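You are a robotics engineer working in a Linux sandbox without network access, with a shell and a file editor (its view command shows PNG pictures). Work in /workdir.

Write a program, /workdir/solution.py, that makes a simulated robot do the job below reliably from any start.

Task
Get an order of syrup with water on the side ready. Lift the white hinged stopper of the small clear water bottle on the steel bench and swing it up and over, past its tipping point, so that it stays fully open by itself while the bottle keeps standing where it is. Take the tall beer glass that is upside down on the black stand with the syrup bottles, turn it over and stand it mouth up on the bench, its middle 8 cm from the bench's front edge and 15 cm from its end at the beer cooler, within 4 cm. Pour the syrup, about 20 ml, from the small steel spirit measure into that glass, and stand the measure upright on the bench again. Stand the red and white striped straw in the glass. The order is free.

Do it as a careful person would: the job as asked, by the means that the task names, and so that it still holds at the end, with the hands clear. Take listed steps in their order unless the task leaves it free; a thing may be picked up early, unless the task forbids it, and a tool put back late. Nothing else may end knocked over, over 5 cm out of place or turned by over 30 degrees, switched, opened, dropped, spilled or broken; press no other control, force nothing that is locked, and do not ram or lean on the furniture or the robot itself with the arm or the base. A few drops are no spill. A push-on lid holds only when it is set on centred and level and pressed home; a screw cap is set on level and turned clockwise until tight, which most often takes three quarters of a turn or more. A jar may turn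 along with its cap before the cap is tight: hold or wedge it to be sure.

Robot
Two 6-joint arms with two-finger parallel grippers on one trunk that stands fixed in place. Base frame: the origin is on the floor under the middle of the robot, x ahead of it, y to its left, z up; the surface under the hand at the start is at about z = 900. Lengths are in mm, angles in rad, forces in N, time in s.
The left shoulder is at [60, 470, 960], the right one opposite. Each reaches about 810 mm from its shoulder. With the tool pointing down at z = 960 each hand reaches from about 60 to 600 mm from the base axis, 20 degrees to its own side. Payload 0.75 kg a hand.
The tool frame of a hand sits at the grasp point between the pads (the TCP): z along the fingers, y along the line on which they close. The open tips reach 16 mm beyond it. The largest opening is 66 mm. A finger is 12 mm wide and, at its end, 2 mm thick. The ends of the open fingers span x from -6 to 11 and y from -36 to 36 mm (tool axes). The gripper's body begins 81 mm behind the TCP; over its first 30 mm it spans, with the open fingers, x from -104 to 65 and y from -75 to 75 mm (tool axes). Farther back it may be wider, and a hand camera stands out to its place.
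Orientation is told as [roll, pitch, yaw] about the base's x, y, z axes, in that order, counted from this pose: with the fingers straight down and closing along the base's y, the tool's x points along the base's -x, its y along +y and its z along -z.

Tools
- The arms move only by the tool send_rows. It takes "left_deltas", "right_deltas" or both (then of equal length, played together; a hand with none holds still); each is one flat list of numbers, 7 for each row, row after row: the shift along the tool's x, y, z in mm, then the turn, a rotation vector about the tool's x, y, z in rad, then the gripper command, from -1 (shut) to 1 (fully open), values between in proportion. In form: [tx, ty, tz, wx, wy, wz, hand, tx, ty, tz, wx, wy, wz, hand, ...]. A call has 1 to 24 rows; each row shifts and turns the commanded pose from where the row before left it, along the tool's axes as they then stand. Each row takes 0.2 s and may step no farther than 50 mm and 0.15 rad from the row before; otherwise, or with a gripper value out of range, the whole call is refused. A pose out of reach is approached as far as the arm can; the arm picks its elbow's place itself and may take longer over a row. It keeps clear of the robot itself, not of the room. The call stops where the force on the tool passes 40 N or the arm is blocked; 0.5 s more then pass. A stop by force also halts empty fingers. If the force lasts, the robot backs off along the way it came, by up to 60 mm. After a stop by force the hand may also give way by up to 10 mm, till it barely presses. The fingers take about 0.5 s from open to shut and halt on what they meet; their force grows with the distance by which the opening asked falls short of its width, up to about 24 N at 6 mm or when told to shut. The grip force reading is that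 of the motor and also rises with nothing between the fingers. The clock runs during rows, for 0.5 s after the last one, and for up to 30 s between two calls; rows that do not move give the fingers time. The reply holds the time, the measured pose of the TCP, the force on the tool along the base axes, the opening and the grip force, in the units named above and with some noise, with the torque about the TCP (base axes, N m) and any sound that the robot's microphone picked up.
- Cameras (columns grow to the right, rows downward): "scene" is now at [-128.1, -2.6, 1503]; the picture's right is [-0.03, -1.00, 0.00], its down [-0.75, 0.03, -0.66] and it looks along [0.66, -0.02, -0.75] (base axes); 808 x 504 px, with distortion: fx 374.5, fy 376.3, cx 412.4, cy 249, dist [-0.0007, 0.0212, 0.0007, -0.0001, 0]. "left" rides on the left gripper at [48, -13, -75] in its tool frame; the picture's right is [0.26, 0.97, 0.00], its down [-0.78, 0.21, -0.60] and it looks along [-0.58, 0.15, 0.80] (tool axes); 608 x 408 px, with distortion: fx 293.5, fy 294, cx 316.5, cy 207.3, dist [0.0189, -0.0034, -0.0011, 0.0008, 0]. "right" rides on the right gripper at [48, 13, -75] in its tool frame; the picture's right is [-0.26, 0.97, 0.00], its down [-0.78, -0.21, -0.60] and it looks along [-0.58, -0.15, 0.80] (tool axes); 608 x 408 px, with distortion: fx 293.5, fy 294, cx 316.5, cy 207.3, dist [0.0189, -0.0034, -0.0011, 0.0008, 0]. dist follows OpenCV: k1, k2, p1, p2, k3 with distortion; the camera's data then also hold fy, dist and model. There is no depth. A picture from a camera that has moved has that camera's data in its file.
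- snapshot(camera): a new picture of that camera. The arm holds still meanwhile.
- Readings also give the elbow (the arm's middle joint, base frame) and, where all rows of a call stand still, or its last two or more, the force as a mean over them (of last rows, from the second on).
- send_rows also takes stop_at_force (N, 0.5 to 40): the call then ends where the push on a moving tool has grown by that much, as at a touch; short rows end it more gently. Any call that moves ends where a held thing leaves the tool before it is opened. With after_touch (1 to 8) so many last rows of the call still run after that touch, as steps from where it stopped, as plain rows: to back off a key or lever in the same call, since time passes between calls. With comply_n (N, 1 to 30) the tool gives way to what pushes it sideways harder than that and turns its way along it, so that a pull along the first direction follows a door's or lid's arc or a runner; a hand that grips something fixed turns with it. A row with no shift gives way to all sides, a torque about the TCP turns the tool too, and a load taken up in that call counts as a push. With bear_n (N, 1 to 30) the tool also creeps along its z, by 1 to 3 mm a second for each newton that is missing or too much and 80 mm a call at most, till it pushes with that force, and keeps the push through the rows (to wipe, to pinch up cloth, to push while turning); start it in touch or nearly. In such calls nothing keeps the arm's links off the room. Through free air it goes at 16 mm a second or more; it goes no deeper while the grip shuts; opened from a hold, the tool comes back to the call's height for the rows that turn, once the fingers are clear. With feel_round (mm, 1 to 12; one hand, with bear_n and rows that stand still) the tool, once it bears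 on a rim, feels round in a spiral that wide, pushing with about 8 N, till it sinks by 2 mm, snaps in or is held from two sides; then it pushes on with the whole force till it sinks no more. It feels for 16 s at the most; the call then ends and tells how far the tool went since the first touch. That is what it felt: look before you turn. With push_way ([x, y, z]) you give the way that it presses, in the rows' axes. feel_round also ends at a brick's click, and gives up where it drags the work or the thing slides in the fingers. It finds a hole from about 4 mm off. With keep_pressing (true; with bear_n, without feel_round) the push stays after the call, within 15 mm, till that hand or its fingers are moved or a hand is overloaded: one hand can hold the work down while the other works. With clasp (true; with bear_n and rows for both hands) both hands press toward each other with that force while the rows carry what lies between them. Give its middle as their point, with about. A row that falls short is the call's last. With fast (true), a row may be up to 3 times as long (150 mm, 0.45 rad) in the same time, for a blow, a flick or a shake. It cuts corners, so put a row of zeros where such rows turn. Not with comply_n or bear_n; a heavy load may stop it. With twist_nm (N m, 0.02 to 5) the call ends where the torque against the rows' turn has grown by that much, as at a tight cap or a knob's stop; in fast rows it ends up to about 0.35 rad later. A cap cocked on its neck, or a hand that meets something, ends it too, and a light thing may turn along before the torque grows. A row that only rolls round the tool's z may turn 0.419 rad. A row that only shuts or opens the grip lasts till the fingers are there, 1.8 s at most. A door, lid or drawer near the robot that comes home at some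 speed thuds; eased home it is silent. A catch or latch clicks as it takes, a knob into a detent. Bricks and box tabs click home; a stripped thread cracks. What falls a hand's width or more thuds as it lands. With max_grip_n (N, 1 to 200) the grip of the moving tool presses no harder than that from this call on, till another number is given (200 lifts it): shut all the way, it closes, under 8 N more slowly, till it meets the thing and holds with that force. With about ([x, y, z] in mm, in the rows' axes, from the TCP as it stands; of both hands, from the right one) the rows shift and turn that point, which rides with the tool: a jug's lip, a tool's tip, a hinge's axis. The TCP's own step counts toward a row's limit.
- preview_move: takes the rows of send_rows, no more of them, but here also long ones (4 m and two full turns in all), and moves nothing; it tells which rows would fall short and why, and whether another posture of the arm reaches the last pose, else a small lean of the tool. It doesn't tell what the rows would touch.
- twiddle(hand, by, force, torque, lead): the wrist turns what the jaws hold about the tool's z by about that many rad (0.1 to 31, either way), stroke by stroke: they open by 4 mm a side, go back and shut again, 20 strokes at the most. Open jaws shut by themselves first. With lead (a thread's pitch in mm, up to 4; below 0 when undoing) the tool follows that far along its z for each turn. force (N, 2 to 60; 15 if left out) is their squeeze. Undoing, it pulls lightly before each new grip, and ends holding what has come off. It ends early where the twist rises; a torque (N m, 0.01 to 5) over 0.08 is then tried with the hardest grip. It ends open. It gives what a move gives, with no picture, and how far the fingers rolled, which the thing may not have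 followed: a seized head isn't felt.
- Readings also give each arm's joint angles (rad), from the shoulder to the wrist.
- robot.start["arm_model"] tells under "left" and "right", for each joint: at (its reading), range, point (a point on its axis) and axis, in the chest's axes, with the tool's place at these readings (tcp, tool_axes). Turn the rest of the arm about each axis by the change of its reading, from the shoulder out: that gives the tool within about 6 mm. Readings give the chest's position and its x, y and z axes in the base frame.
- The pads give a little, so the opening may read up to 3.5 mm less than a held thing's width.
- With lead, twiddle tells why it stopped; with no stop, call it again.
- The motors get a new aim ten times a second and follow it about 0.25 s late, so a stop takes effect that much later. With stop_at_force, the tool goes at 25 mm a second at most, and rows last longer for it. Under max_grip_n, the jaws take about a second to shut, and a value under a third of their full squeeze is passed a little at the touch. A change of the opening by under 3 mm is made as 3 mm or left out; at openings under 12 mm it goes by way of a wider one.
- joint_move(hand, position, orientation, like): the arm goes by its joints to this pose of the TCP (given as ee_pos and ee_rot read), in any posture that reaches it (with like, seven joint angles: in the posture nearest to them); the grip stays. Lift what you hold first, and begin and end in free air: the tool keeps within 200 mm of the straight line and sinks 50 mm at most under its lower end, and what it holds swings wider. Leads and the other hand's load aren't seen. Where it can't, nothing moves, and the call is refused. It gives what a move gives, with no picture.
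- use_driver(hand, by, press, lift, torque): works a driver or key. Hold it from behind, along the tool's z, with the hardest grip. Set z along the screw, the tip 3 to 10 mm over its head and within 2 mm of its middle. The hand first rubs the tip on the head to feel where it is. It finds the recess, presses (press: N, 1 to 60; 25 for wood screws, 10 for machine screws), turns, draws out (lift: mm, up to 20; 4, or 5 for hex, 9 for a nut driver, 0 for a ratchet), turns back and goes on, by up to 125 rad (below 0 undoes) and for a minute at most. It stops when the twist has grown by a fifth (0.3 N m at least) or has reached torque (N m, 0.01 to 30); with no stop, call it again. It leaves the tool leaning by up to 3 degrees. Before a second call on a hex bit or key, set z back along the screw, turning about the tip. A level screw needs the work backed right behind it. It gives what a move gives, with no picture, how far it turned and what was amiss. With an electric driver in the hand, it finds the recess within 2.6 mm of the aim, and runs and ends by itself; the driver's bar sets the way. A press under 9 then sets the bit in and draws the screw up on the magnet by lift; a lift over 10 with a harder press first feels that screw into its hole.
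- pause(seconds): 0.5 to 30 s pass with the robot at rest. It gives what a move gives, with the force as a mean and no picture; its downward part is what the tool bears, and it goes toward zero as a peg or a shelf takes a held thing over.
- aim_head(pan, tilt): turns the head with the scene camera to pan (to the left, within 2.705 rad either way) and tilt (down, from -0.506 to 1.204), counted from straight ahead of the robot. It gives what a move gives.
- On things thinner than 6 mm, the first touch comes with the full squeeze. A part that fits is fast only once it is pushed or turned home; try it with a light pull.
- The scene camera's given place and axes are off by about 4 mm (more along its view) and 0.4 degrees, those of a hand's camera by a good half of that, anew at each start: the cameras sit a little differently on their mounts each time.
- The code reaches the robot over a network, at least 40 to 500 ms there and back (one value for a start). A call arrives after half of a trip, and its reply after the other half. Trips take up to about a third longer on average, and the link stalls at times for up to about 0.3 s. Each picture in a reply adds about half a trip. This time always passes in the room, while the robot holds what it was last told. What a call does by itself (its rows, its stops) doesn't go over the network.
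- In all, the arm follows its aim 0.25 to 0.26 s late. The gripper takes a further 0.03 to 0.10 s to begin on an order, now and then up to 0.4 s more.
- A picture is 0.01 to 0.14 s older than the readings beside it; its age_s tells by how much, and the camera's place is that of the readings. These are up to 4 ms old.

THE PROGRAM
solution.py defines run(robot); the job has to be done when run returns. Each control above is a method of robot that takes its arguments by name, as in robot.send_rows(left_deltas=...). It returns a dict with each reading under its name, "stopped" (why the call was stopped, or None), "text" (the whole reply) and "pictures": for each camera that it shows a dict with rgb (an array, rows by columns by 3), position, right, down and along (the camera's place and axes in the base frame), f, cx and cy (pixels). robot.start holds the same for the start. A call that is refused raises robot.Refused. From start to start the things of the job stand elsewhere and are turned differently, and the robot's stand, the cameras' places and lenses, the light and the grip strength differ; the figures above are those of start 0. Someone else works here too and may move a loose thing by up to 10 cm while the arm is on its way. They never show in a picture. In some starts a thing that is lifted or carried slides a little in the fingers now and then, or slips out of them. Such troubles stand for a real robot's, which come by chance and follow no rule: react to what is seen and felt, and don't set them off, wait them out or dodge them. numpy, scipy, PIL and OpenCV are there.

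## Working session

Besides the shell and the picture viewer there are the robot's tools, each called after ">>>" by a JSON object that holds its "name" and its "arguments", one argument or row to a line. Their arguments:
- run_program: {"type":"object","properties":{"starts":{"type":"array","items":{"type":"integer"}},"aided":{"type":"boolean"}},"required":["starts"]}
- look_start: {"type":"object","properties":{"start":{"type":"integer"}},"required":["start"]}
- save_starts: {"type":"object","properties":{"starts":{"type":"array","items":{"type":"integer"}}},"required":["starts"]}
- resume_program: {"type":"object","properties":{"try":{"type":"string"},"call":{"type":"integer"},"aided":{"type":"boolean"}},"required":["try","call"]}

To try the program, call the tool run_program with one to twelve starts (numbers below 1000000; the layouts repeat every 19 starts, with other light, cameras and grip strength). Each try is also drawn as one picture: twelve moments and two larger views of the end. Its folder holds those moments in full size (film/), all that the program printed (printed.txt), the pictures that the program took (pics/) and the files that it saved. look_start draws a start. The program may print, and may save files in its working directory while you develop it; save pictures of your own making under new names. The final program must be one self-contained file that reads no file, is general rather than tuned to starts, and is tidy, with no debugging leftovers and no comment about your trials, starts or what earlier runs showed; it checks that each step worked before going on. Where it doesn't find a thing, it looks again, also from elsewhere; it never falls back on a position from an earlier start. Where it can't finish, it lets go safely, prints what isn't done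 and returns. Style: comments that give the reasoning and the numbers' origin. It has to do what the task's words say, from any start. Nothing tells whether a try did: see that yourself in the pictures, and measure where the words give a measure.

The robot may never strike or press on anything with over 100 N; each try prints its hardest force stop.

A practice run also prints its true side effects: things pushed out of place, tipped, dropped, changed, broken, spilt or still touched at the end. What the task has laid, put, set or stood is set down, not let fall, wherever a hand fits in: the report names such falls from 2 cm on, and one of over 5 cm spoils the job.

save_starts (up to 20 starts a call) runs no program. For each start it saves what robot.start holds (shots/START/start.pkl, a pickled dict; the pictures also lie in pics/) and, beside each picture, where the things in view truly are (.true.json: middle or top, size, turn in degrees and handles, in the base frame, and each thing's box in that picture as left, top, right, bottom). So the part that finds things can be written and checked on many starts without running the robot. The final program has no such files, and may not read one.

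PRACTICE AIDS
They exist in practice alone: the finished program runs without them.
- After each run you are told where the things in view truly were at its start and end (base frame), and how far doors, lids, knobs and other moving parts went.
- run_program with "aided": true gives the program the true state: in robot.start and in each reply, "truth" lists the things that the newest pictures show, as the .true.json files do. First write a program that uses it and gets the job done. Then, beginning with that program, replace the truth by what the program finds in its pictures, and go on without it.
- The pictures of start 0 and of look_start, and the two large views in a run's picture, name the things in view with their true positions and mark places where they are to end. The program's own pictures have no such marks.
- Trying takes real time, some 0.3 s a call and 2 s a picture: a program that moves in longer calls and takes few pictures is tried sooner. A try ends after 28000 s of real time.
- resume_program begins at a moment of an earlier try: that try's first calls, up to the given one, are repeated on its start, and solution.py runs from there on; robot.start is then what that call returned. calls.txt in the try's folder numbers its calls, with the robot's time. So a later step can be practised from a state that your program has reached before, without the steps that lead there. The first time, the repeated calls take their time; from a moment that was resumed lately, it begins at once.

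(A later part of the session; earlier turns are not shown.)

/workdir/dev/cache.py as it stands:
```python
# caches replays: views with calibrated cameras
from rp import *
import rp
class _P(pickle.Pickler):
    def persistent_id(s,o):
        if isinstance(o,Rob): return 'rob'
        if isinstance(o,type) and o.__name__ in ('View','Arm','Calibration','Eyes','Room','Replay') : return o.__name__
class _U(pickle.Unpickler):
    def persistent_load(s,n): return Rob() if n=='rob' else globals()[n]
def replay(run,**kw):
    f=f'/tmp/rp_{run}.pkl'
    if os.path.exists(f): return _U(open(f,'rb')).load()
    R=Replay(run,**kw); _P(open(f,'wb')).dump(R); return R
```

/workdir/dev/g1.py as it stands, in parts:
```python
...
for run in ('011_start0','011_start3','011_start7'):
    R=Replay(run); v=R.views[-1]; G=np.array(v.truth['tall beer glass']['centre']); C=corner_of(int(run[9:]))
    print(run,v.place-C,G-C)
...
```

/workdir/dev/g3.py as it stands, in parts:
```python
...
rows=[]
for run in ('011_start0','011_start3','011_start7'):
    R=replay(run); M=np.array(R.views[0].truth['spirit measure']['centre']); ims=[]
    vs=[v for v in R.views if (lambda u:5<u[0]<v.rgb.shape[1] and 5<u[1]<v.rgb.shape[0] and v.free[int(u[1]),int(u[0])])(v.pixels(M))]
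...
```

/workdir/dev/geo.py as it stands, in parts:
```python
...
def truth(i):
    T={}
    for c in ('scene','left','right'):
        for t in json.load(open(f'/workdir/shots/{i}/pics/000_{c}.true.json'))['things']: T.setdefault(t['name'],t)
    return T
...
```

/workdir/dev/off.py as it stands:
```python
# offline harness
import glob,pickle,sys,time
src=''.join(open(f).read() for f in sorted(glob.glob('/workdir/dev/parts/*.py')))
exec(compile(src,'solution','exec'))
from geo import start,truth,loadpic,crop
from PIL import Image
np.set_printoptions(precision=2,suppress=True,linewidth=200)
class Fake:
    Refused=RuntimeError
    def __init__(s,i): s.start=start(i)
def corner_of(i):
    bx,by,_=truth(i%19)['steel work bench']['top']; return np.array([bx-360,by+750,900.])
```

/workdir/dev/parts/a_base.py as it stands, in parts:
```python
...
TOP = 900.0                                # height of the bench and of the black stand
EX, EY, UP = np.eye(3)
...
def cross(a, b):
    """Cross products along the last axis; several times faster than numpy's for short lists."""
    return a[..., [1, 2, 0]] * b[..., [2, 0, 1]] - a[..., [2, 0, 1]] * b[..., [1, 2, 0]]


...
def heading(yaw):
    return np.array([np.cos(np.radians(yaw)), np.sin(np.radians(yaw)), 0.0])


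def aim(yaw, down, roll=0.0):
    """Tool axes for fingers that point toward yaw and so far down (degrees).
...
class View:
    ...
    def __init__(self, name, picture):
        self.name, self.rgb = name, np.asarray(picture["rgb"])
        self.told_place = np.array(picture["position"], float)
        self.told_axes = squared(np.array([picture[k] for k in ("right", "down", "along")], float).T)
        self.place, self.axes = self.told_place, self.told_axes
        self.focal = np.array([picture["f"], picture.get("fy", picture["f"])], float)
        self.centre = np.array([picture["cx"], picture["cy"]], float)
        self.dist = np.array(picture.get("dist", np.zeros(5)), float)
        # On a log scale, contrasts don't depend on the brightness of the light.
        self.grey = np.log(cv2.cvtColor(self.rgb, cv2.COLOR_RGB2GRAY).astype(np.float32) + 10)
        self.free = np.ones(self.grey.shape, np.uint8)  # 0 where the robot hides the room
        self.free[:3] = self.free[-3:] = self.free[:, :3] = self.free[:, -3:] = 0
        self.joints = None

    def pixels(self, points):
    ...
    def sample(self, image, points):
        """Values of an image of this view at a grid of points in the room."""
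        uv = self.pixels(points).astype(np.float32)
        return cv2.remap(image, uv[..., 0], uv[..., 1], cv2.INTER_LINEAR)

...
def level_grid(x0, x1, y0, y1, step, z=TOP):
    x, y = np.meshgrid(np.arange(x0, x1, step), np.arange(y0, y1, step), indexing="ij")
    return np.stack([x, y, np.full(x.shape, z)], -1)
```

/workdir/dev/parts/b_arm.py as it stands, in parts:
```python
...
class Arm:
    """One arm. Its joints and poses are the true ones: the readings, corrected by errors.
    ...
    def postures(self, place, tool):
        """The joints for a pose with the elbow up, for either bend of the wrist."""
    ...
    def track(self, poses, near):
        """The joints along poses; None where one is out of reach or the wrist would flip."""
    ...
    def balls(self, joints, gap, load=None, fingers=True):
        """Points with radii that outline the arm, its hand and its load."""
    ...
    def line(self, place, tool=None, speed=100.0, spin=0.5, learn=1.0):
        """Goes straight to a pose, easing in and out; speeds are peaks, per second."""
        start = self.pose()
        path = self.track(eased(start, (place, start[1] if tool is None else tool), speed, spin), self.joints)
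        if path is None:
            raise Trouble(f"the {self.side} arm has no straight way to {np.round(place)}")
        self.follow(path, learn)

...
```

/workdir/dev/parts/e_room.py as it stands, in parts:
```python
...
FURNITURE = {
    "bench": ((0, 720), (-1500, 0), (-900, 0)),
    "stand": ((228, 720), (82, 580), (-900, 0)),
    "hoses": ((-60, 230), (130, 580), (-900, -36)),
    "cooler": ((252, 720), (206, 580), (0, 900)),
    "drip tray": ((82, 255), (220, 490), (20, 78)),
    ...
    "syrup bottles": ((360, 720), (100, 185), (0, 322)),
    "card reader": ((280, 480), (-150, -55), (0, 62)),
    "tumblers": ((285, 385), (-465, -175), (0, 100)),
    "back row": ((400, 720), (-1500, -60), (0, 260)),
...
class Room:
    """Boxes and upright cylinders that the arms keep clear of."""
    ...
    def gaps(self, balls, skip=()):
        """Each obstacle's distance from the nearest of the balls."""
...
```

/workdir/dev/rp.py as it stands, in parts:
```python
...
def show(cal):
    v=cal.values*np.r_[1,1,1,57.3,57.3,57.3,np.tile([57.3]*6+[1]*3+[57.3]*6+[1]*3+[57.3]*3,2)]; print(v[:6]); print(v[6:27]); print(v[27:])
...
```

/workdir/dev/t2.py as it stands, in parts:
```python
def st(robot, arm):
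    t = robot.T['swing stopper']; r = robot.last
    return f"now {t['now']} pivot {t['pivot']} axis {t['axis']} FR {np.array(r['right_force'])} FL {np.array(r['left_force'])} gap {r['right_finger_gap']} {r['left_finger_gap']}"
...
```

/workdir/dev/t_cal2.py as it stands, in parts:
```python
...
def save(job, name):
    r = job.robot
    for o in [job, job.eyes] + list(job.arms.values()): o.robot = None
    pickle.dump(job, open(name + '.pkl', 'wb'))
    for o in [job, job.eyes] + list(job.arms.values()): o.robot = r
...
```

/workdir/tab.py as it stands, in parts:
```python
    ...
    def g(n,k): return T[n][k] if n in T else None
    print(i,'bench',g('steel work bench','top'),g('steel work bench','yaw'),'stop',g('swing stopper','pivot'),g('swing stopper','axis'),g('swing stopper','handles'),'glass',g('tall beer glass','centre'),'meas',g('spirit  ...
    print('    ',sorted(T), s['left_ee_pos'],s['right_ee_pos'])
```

View /workdir/pics/a.png

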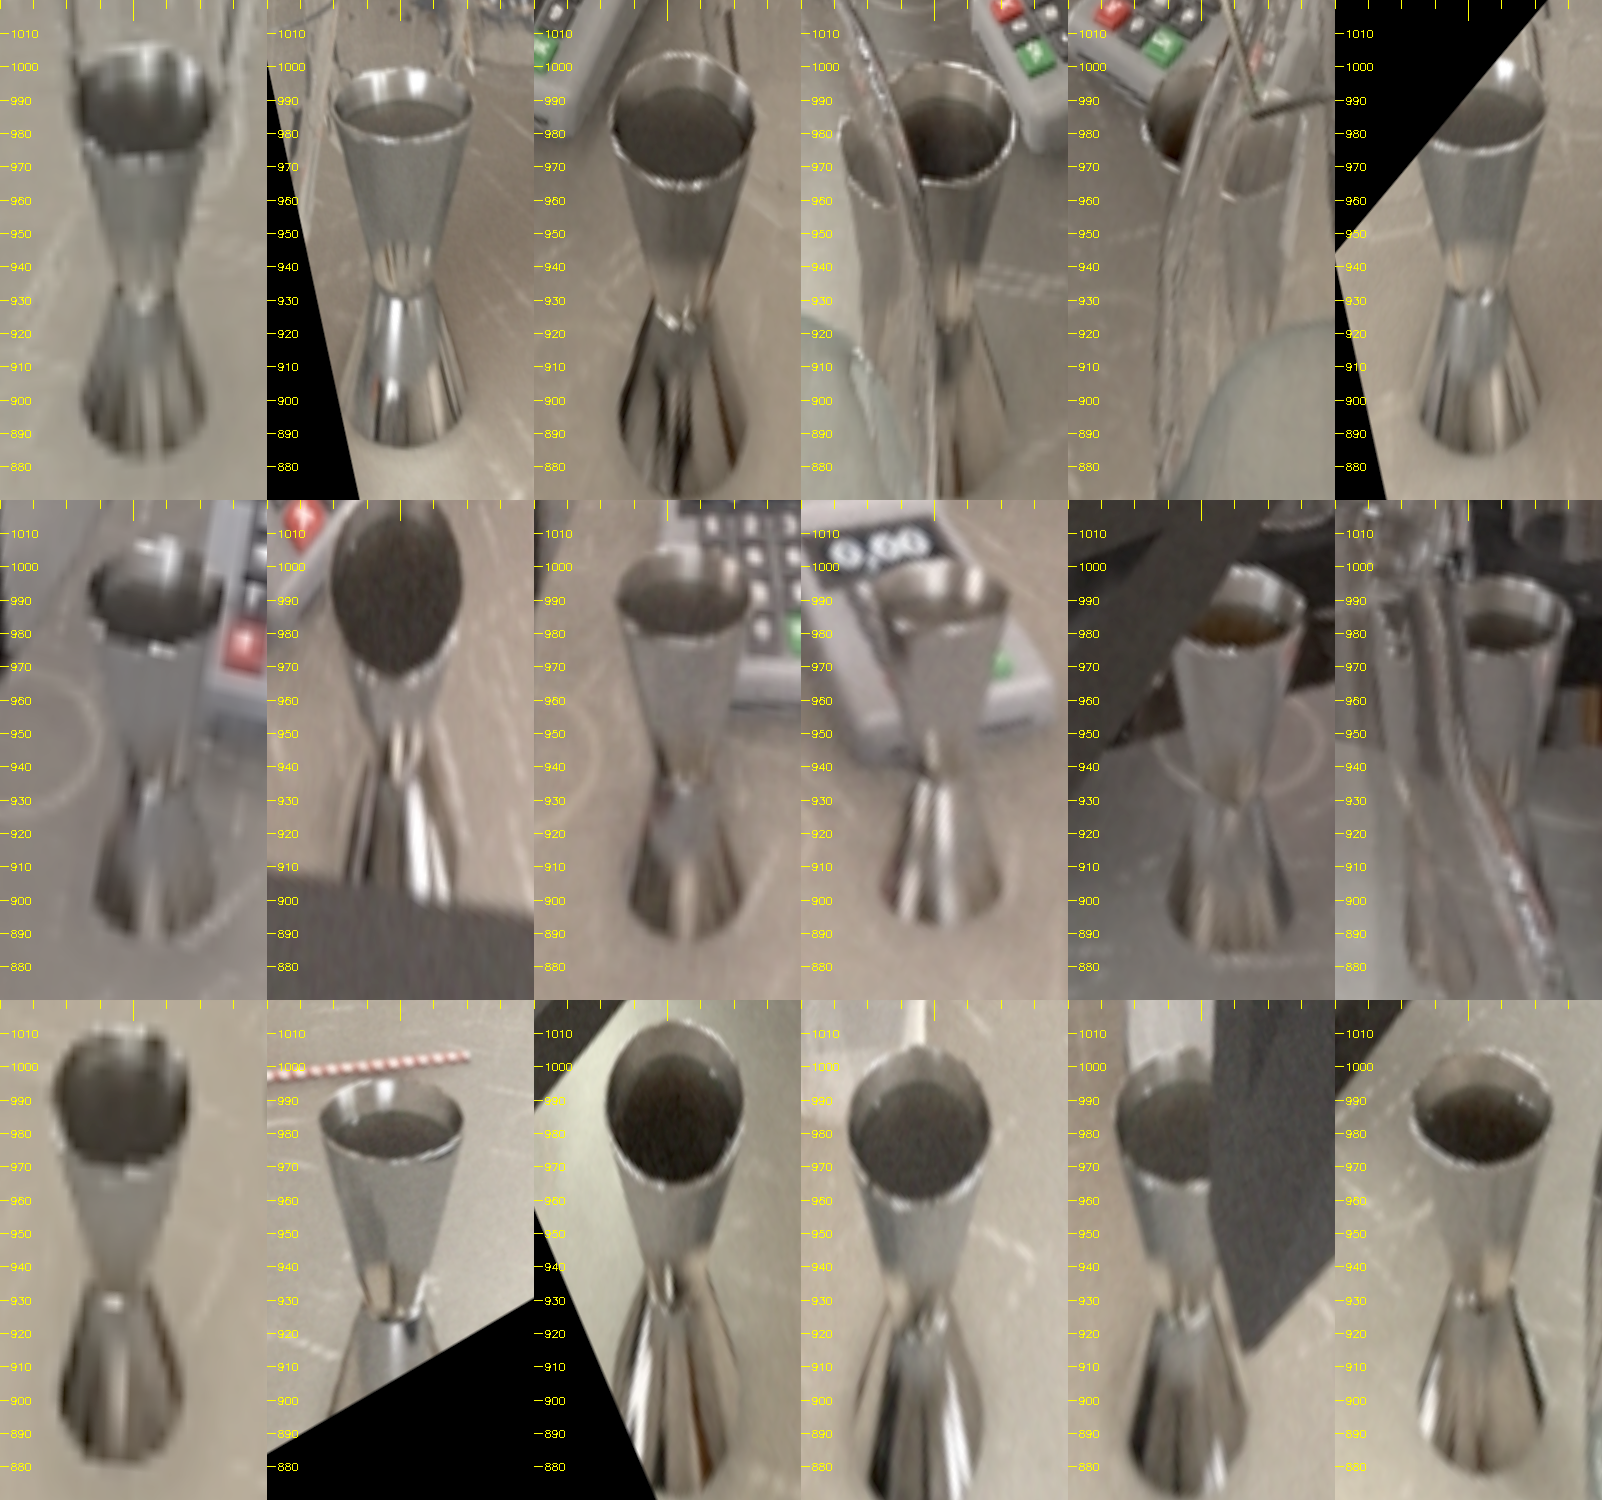

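```bash
cd /workdir/dev; cat > parts/d_round.py <<'E'


def edge_field(view, blur):
    """For each pixel, cosine and sine of twice its edge's direction, times the edge's clarity.

    Glass and steel look lighter or darker than what is behind them, so only the direction counts.
    """
    if blur not in view.fields:
        gy, gx = np.gradient(cv2.GaussianBlur(view.grey, (0, 0), 0.8))
        power = gx * gx + gy * gy
        # The median is the picture's grain; an edge of a few times that counts nearly in full.
        power += 4 * np.median(power[view.free > 0]) + 1e-5
        field = cv2.GaussianBlur(np.dstack([gx * gx - gy * gy, 2 * gx * gy]) / power[..., None], (0, 0), blur)
        view.fields[blur] = np.dstack([field * view.free[..., None], view.free]).astype(np.float32)
    return view.fields[blur]


def edge_support(view, points, tangents, blur):
    """How well edges run along the tangents at these points (-1 to 1), and whether they are in view."""
    uv = view.pixels(points)
    du, dv = np.moveaxis(view.pixels(points + tangents) - uv, -1, 0)
    uv = uv.astype(np.float32)
    cosine, sine, seen = np.moveaxis(cv2.remap(edge_field(view, blur), uv[..., 0], uv[..., 1], cv2.INTER_LINEAR), -1, 0)
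    return (cosine * (dv * dv - du * du) - sine * 2 * du * dv) / (du * du + dv * dv + 1e-9), seen


class Round:
    """A round thing: its profile as (height, radius), and the heights of the rings that show."""

    def __init__(self, profile, rings, clear=False):
        self.heights, self.radii = np.array(profile, float).T
        self.rings, self.clear, self.height = rings, clear, self.heights[-1]

    def radius(self, height):
        return np.interp(height, self.heights, self.radii)

    def outline(self, feet, axis, eye, step):
        """Points and tangents of the outline for each of the feet, and which of them can be seen."""
        sight = eye - feet
        rise = sight @ axis
        toward = sight - rise[:, None] * axis
        distance = np.linalg.norm(toward, axis=1)[:, None]
        toward = toward / distance
        aside = cross(axis, toward)

        def outward(angles):
            return np.cos(angles)[..., None] * toward[:, None] + np.sin(angles)[..., None] * aside[:, None]

        h = np.arange(self.heights[0] + step / 2, self.height, step)
        r, slope = self.radius(h), (self.radius(h + 1) - self.radius(h - 1)) / 2
        cosine = (r + slope * (rise[:, None] - h)) / distance  # where the line of sight grazes the wall
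        parts = []
        for side in (-1, 1):
            out = outward(side * np.arccos(np.clip(cosine, -1, 1)))
            parts.append((h[:, None] * axis + r[:, None] * out, axis + slope[:, None] * out, np.abs(cosine) < 0.9))
        for ring in self.rings:
            angles = np.linspace(-np.pi, np.pi, int(5 * self.radius(ring) / step), endpoint=False) + 0 * distance
            out = outward(angles)
            whole = self.clear or ring == self.height
            parts.append((ring * axis + self.radius(ring) * out, cross(axis, out), whole | (np.abs(angles) < 1.7)))
        points, tangents, shown = (np.concatenate(part, 1) for part in zip(*parts))
        return feet[:, None] + points, tangents, shown

    def scores(self, views, feet, axis=UP, blur=0.7, step=3.0):
        """The mean edge support of the outline over the views, for each of the feet."""
        total, count = np.zeros(len(feet)), np.zeros(len(feet))
        for view in views:
            for first in range(0, len(feet), 4000):
                some = slice(first, first + 4000)
                points, tangents, shown = self.outline(feet[some], axis, view.place, step)
                support, seen = edge_support(view, points, tangents, blur)
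                total[some] += (support * shown).sum(1) / shown.sum(1)
                count[some] += (seen * shown).sum(1) / shown.sum(1)
        return total / np.maximum(count, 0.6 * len(views))  # a glimpse of a part isn't a sighting

    def search(self, views, feet, axis=UP, spacing=3.0):
        """The best of these feet on their level, refined to half a millimetre, and its score."""
        coarse, found = self.scores(views, feet, axis, 1.2, 7.0), []
        for _ in range(4):
            best = feet[coarse.argmax()]
            coarse[np.linalg.norm(feet - best, axis=1) < 3 * spacing] = -1
            for cell in (spacing / 2, 0.4):
                near = best + level_grid(-3 * cell, 3.1 * cell, -3 * cell, 3.1 * cell, cell, 0.0).reshape(-1, 3)
                fine = self.scores(views, near, axis)
                best = near[fine.argmax()]
            found.append((best, fine.max()))
        return max(found, key=lambda pair: pair[1])


# Profiles measured in close pictures.
GLASS = Round([(0, 24.5), (15, 23.5), (35, 23), (55, 23.3), (73, 25), (88, 27), (105, 28.8), (120, 29.5),
               (140, 29), (158, 27.5)], rings=(0, 158), clear=True)
MEASURE = Round([(0, 19.5), (38, 9.5), (88, 21)], rings=(0, 88))
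E
sed -i 's/        self.joints = None$/        self.joints, self.fields = None, {}/' parts/a_base.py
cat > g4.py <<'E'
from cache import *
for run in ('011_start0','011_start3','011_start7'):
    R=replay(run); C=corner_of(int(run[9:])); T=R.views[0].truth
    for v in R.views: v.fields={}
    M=np.array(T['spirit measure']['centre']); G=np.array(T['tall beer glass']['centre'])
    feet=level_grid(C[0]+10,C[0]+380,C[1]-480,C[1]-10,3).reshape(-1,3)
    for sel in ([0],[0,1,2],[0,1,2,3,4,5,6],[1,2,3,4,5,6]):
        t=time.time(); vs=[R.views[k] for k in sel]
        p,s=MEASURE.search(vs,feet); far=feet[np.linalg.norm(feet-p,axis=1)>25]
        dt=time.time()-t; p2,s2=MEASURE.search(vs,far)
        print(run,sel,'measure',(p-M)[:2],'%.2f'%s,'second %.2f'%s2,'t %.1f'%dt)
    feet=level_grid(C[0]+230,C[0]+400,C[1]+80,C[1]+220,3,TOP+158).reshape(-1,3)
    for sel in ([0],[-1],[0,-1]):
        vs=[R.views[k] for k in sel]
        p,s=GLASS.search(vs,feet,-UP); far=feet[np.linalg.norm(feet-p,axis=1)>20]; p2,s2=GLASS.search(vs,far,-UP)
        print(run,sel,'glass',(p-G)[:2],'%.2f'%s,'second %.2f'%s2,(p2-G)[:2])
E
time python3 g4.py
```

```text
011_start0 [0] measure [ 0.8 -3.1] 0.69 second 0.31 t 0.2
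011_start0 [0, 1, 2] measure [ 0.4 -2.4] 0.59 second 0.21 t 0.5
011_start0 [0, 1, 2, 3, 4, 5, 6] measure [ 1.1 -3.1] 0.61 second 0.17 t 1.1
011_start0 [1, 2, 3, 4, 5, 6] measure [ 1.1 -3.1] 0.60 second 0.18 t 0.9
011_start0 [0] glass [ 3.  -3.4] 0.61 second 0.45 [ -9.3 -10.1]
011_start0 [-1] glass [ 5.6 -1.5] 0.66 second 0.50 [24.8  4.9]
011_start0 [0, -1] glass [ 4.8 -1.9] 0.61 second 0.40 [18.3  6. ]
011_start3 [0] measure [ 7.  -3.5] 0.53 second 0.36 t 0.2
011_start3 [0, 1, 2] measure [ 7.4 -3.9] 0.51 second 0.20 t 0.5
011_start3 [0, 1, 2, 3, 4, 5, 6] measure [ 7.  -3.9] 0.49 second 0.17 t 1.2
011_start3 [1, 2, 3, 4, 5, 6] measure [ 7.  -3.9] 0.43 second 0.17 t 1.0
011_start3 [0] glass [ 6. -6.] 0.57 second 0.45 [ -6.3 -14.2]
011_start3 [-1] glass [ 8.6 -4.5] 0.60 second 0.42 [29.2  1.5]
011_start3 [0, -1] glass [ 7.8 -4.9] 0.58 second 0.36 [ -6.3 -13.1]
011_start7 [0] measure [2.3 4.1] 0.80 second 0.34 t 0.2
011_start7 [0, 1, 2] measure [2.6 4.5] 0.69 second 0.20 t 0.4
011_start7 [0, 1, 2, 3, 4, 5, 6] measure [2.6 4.5] 0.68 second 0.16 t 1.0
011_start7 [1, 2, 3, 4, 5, 6] measure [2.6 4.5] 0.66 second 0.16 t 0.9
011_start7 [0] glass [-3.4  4.9] 0.50 second 0.44 [-14.2  -3.3]
011_start7 [-1] glass [-2.2  6.4] 0.62 second 0.43 [16.5 13.1]
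011_start7 [0, -1] glass [-2.6  6. ] 0.55 second 0.36 [-15.3  -2.6]
real	0m17.676s
user	0m17.320s
sys	0m0.959s
```

```bash
cd /workdir/dev; cat > g5.py <<'E'
from off import *
ims=[]
for i in range(19):
    T=truth(i); C=corner_of(i); m=np.array(T['spirit measure']['centre'])-C; s=T['paper straw']; c=np.array(s['centre'])-C; d=heading(s['yaw'])*98.5
    b=np.array(T['swing stopper']['pivot'])-C
    print(i,C[:2],'meas',m[:2],'d_goal %.0f'%np.linalg.norm(m[:2]-[80,-150]),'straw',(c-d)[:2].round(),(c+d)[:2].round(),'bottle',b[:2],T['swing stopper']['axis'],(np.array(T['tall beer glass']['centre'])-C)[:2])
    im=np.full((300,380,3),255,np.uint8); f=lambda p:(int(20-p[1]*.5),int(250-p[0]*.5))
    cv2.rectangle(im,f((0,0)),f((480,-700)),(0,0,0),1)
    for n in ('card reader','tumblers'):
        B=FURNITURE[n]; cv2.rectangle(im,f((B[0][0],B[1][0])),f((B[0][1],B[1][1])),(120,120,120),1)
    cv2.circle(im,f(b),17,(0,0,255),2); cv2.circle(im,f(m),10,(0,0,0),-1); cv2.circle(im,f((80,-150)),15,(0,160,0),2); cv2.line(im,f(c-d),f(c+d),(255,0,0),3)
    cv2.putText(im,f'{i} {C[:2]}',(5,290),0,.5,(0,0,0),1); ims.append(im)
ims.append(im*0)
Image.fromarray(np.vstack([np.hstack(ims[k:k+5]) for k in range(0,20,5)])).save('/workdir/pics/a.png')
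E
python3 g5.py
```

```text
0 [260. 240.] meas [ 241. -217.] d_goal 174 straw [ -31. -221.] [ 137. -323.] bottle [ 190. -310.] [0.0, -1.0, 0.0] [278. 161.]
1 [260. 290.] meas [201. -95.] d_goal 133 straw [ 215. -411.] [  21. -373.] bottle [ 190. -310.] [0.0, -1.0, 0.0] [278. 161.]
2 [260. 340.] meas [ 181. -109.] d_goal 109 straw [  39. -534.] [  -1. -342.] bottle [ 190. -310.] [0.0, -1.0, 0.0] [278. 161.]
3 [310. 340.] meas [225. -79.] d_goal 161 straw [  23. -372.] [ 219. -396.] bottle [ 190. -310.] [0.0, -1.0, 0.0] [278. 161.]
4 [260. 290.] meas [ 175. -147.] d_goal 95 straw [ -33. -450.] [ 159. -410.] bottle [ 190. -310.] [0.0, -1.0, 0.0] [278. 161.]
5 [260. 290.] meas [  78. -226.] d_goal 76 straw [ -35. -434.] [ 159. -472.] bottle [ 190. -310.] [0.0, -1.0, 0.0] [278. 161.]
6 [260. 290.] meas [ 226. -146.] d_goal 146 straw [ -33. -266.] [ 163. -238.] bottle [ 190. -310.] [0.0, -1.0, 0.0] [278. 161.]
7 [260. 340.] meas [ 103. -240.] d_goal 93 straw [ 255. -411.] [  63. -455.] bottle [ 190. -310.] [0.0, -1.0, 0.0] [278. 161.]
8 [310. 290.] meas [ 192. -217.] d_goal 131 straw [ 111. -333.] [ -23. -477.] bottle [ 190. -310.] [0.0, -1.0, 0.0] [278. 161.]
9 [310. 290.] meas [ 153. -225.] d_goal 105 straw [ 136. -403.] [ -18. -527.] bottle [ 190. -310.] [0.0, -1.0, 0.0] [278. 161.]
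10 [260. 290.] meas [176. -96.] d_goal 110 straw [  35. -528.] [  15. -332.] bottle [ 190. -310.] [0.0, -1.0, 0.0] [278. 161.]
11 [360. 290.] meas [ 197. -115.] d_goal 122 straw [  62. -384.] [ 216. -508.] bottle [ 190. -310.] [0.0, -1.0, 0.0] [278. 161.]
12 [310. 290.] meas [156. -99.] d_goal 92 straw [ 148. -382.] [ -26. -290.] bottle [ 190. -310.] [0.0, -1.0, 0.0] [278. 161.]
13 [360. 290.] meas [208. -91.] d_goal 141 straw [ 138. -246.] [  30. -412.] bottle [ 190. -310.] [0.0, -1.0, 0.0] [278. 161.]
14 [260. 240.] meas [ 206. -106.] d_goal 133 straw [ 152. -425.] [ -38. -479.] bottle [ 190. -310.] [0.0, -1.0, 0.0] [278. 161.]
15 [260. 290.] meas [ 200. -218.] d_goal 138 straw [  13. -405.] [  61. -213.] bottle [ 190. -310.] [0.0, -1.0, 0.0] [278. 161.]
16 [260. 290.] meas [ 227. -179.] d_goal 150 straw [  37. -300.] [  37. -496.] bottle [ 190. -310.] [0.0, -1.0, 0.0] [278. 161.]
17 [260. 290.] meas [ 169. -217.] d_goal 111 straw [ -23. -419.] [ 173. -443.] bottle [ 190. -310.] [0.0, -1.0, 0.0] [278. 161.]
18 [360. 290.] meas [ 232. -136.] d_goal 153 straw [ 158. -404.] [ -38. -384.] bottle [ 190. -310.] [0.0, -1.0, 0.0] [278. 161.]
```

View /workdir/pics/a.png

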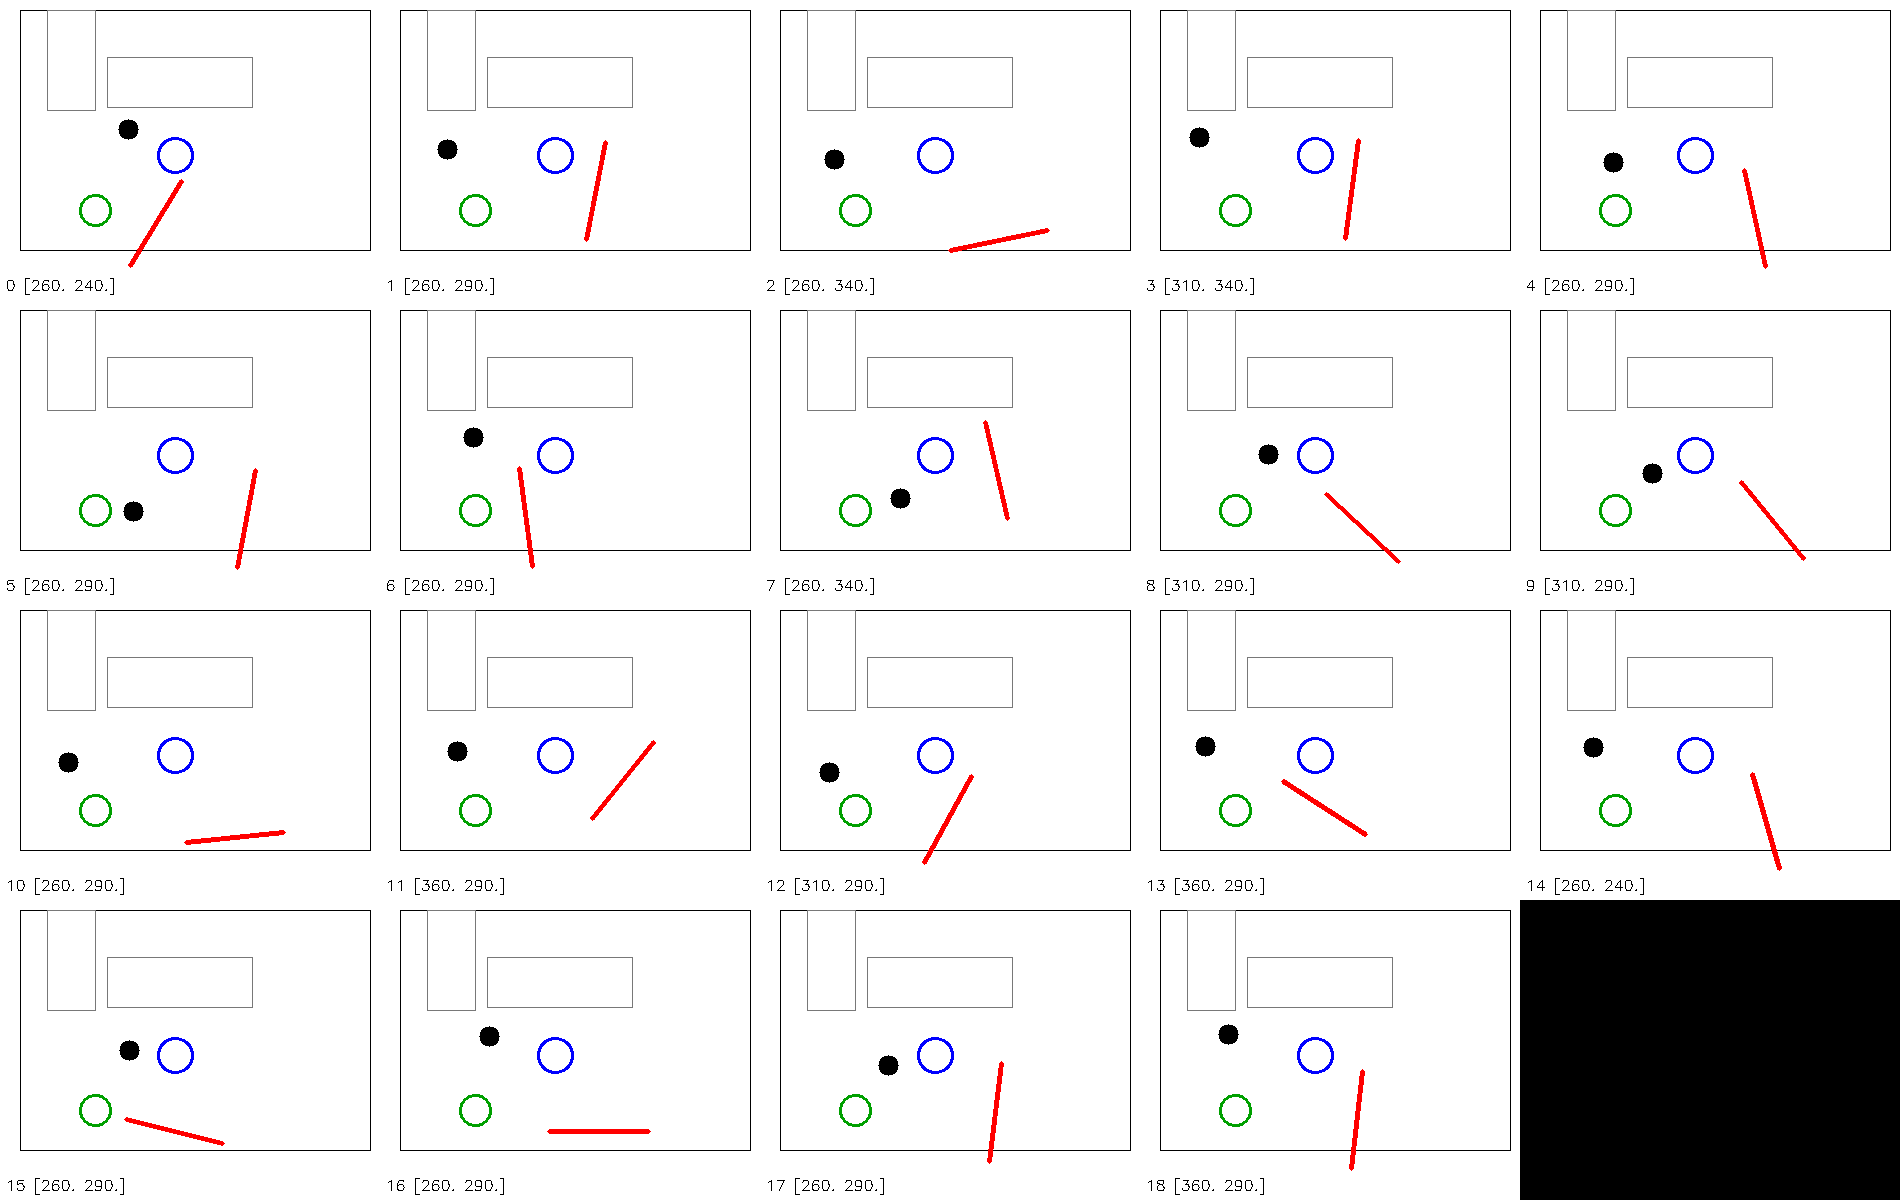

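```bash
cd /workdir/dev; cat > g6.py <<'E'
from off import *
rob=Fake(0); arms={s:Arm(rob,s) for s in('left','right')}
for i in range(19):
    T=truth(i); C=corner_of(i); M=np.array(T['spirit measure']['centre']); M[2]=938
    room=Room(C); B=C[:2]+[190,-310]
    room.posts['bottle']=(B,35,165); room.posts['neck']=(B,26,250); room.posts['stopper']=(B+[-35,0],24,215)
    res=[]
    for glass in (True,False):
      if glass: room.posts['glass']=(C[:2]+[80,-150],30,158)
      else: del room.posts['glass']
      out=[]
      for side,arm in arms.items():
        best=[]
        for down in (32,45,60):
            b=(-99,)
            for yaw in range(-130,140,10):
                tool=aim(yaw,down); js=[j for j in arm.postures(M,tool) if abs(j[4])>0.2]
                if not js: continue
                p=arm.track([(M-tool[:,2]*d,tool) for d in (0,25,50)]+[(M+UP*30,tool)],js[0])
                if p is None: continue
                g=room.gaps(np.vstack([arm.balls(j,54) for j in p]),skip=('bench',)); k=min(g,key=g.get)
                if g[k]>b[0]: b=(round(g[k]),yaw,k[:4])
            best.append(b)
        out.append(f'{side[0]} {best}')
      res.append(' '.join(out))
    print(i,(M-C)[:2],res[0]); 
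E
time python3 g6.py
```

```text
0 [ 241. -217.] l [(1, -60, 'glas'), (3, -60, 'glas'), (5, -50, 'tumb')] r [(-17, 0, 'bott'), (-17, 0, 'bott'), (-30, 20, 'bott')]
1 [201. -95.] l [(43, -70, 'card'), (37, -70, 'glas'), (34, -80, 'card')] r [(-99,), (-99,), (-99,)]
2 [ 181. -109.] l [(40, -80, 'glas'), (28, -90, 'card'), (24, -90, 'glas')] r [(-99,), (-99,), (-99,)]
3 [225. -79.] l [(24, -40, 'card'), (28, -30, 'card'), (29, -30, 'glas')] r [(-99,), (-99,), (-99,)]
4 [ 175. -147.] l [(17, -90, 'glas'), (18, -100, 'glas'), (20, -120, 'card')] r [(-22, 30, 'glas'), (-24, 60, 'glas'), (-99,)]
5 [  78. -226.] l [(17, 50, 'glas'), (15, 50, 'stop'), (10, 30, 'glas')] r [(17, 50, 'glas'), (15, 50, 'stop'), (10, 30, 'glas')]
6 [ 226. -146.] l [(20, -60, 'card'), (19, -60, 'card'), (16, -60, 'card')] r [(-14, 40, 'glas'), (-99,), (-99,)]
7 [ 103. -240.] l [(25, 30, 'stop'), (13, 30, 'stop'), (-4, 30, 'stop')] r [(25, 30, 'stop'), (13, 30, 'stop'), (-4, 30, 'stop')]
8 [ 192. -217.] l [(7, -90, 'glas'), (10, -100, 'tumb'), (10, -100, 'tumb')] r [(-20, 10, 'glas'), (-30, 40, 'bott'), (-99,)]
9 [ 153. -225.] l [(-2, -130, 'tumb'), (2, -130, 'glas'), (-4, -120, 'glas')] r [(-10, 20, 'stop'), (-18, 20, 'stop'), (-21, 40, 'bott')]
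10 [176. -96.] l [(46, -80, 'glas'), (38, -80, 'glas'), (34, -90, 'glas')] r [(-99,), (-99,), (-99,)]
11 [ 197. -115.] l [(27, -70, 'glas'), (25, -80, 'card'), (21, -80, 'glas')] r [(-99,), (-99,), (-99,)]
12 [156. -99.] l [(30, -100, 'glas'), (31, -100, 'glas'), (25, -90, 'glas')] r [(-99,), (-99,), (-99,)]
13 [208. -91.] l [(38, -60, 'card'), (36, -60, 'glas'), (33, -60, 'card')] r [(-99,), (-99,), (-99,)]
14 [ 206. -106.] l [(36, -70, 'card'), (33, -70, 'glas'), (29, -80, 'card')] r [(-18, 60, 'glas'), (-99,), (-99,)]
15 [ 200. -218.] l [(5, -90, 'card'), (5, -90, 'card'), (10, -90, 'tumb')] r [(-17, 10, 'glas'), (-21, 10, 'bott'), (-39, 50, 'stop')]
16 [ 227. -179.] l [(8, -60, 'glas'), (8, -60, 'glas'), (15, -70, 'tumb')] r [(-22, 30, 'stop'), (-34, 50, 'stop'), (-99,)]
17 [ 169. -217.] l [(5, -120, 'tumb'), (5, -120, 'tumb'), (8, -130, 'glas')] r [(-15, 20, 'stop'), (-16, 20, 'stop'), (-22, 30, 'stop')]
18 [ 232. -136.] l [(15, -50, 'card'), (16, -50, 'card'), (13, -50, 'card')] r [(-99,), (-99,), (-99,)]
real	0m14.911s
user	0m15.054s
sys	0m0.040s
```

```bash
cd /workdir/dev
cat > g7.py <<'E'
from cache import *
rows=[]
for run in ('011_start0','011_start3','011_start7'):
    R=replay(run); s=R.views[0].truth['paper straw']; c=np.array(s['centre']); d=heading(s['yaw']); n=cross(UP,d)
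    vs=[v for v in R.views if (lambda u:5<u[0]<v.rgb.shape[1] and 5<u[1]<v.rgb.shape[0] and v.free[int(u[1]),int(u[0])])(v.pixels(c))]
    vs=vs[:1]+sorted(vs[1:],key=lambda v:np.linalg.norm(v.place-c))[:3]
    g=c+np.arange(-120,120,.15)[None,:,None]*d+np.arange(-9,9,.15)[:,None,None]*n
    for v in vs:
        im=v.sample(v.rgb,g); cv2.putText(im,f'{v.file} {np.linalg.norm(v.place-c):.0f}',(5,15),0,.5,(0,0,255),1); rows.append(im)
Image.fromarray(np.vstack(rows)).save('/workdir/pics/a.png')
E
python3 g7.py
```

```text
(no output)
```

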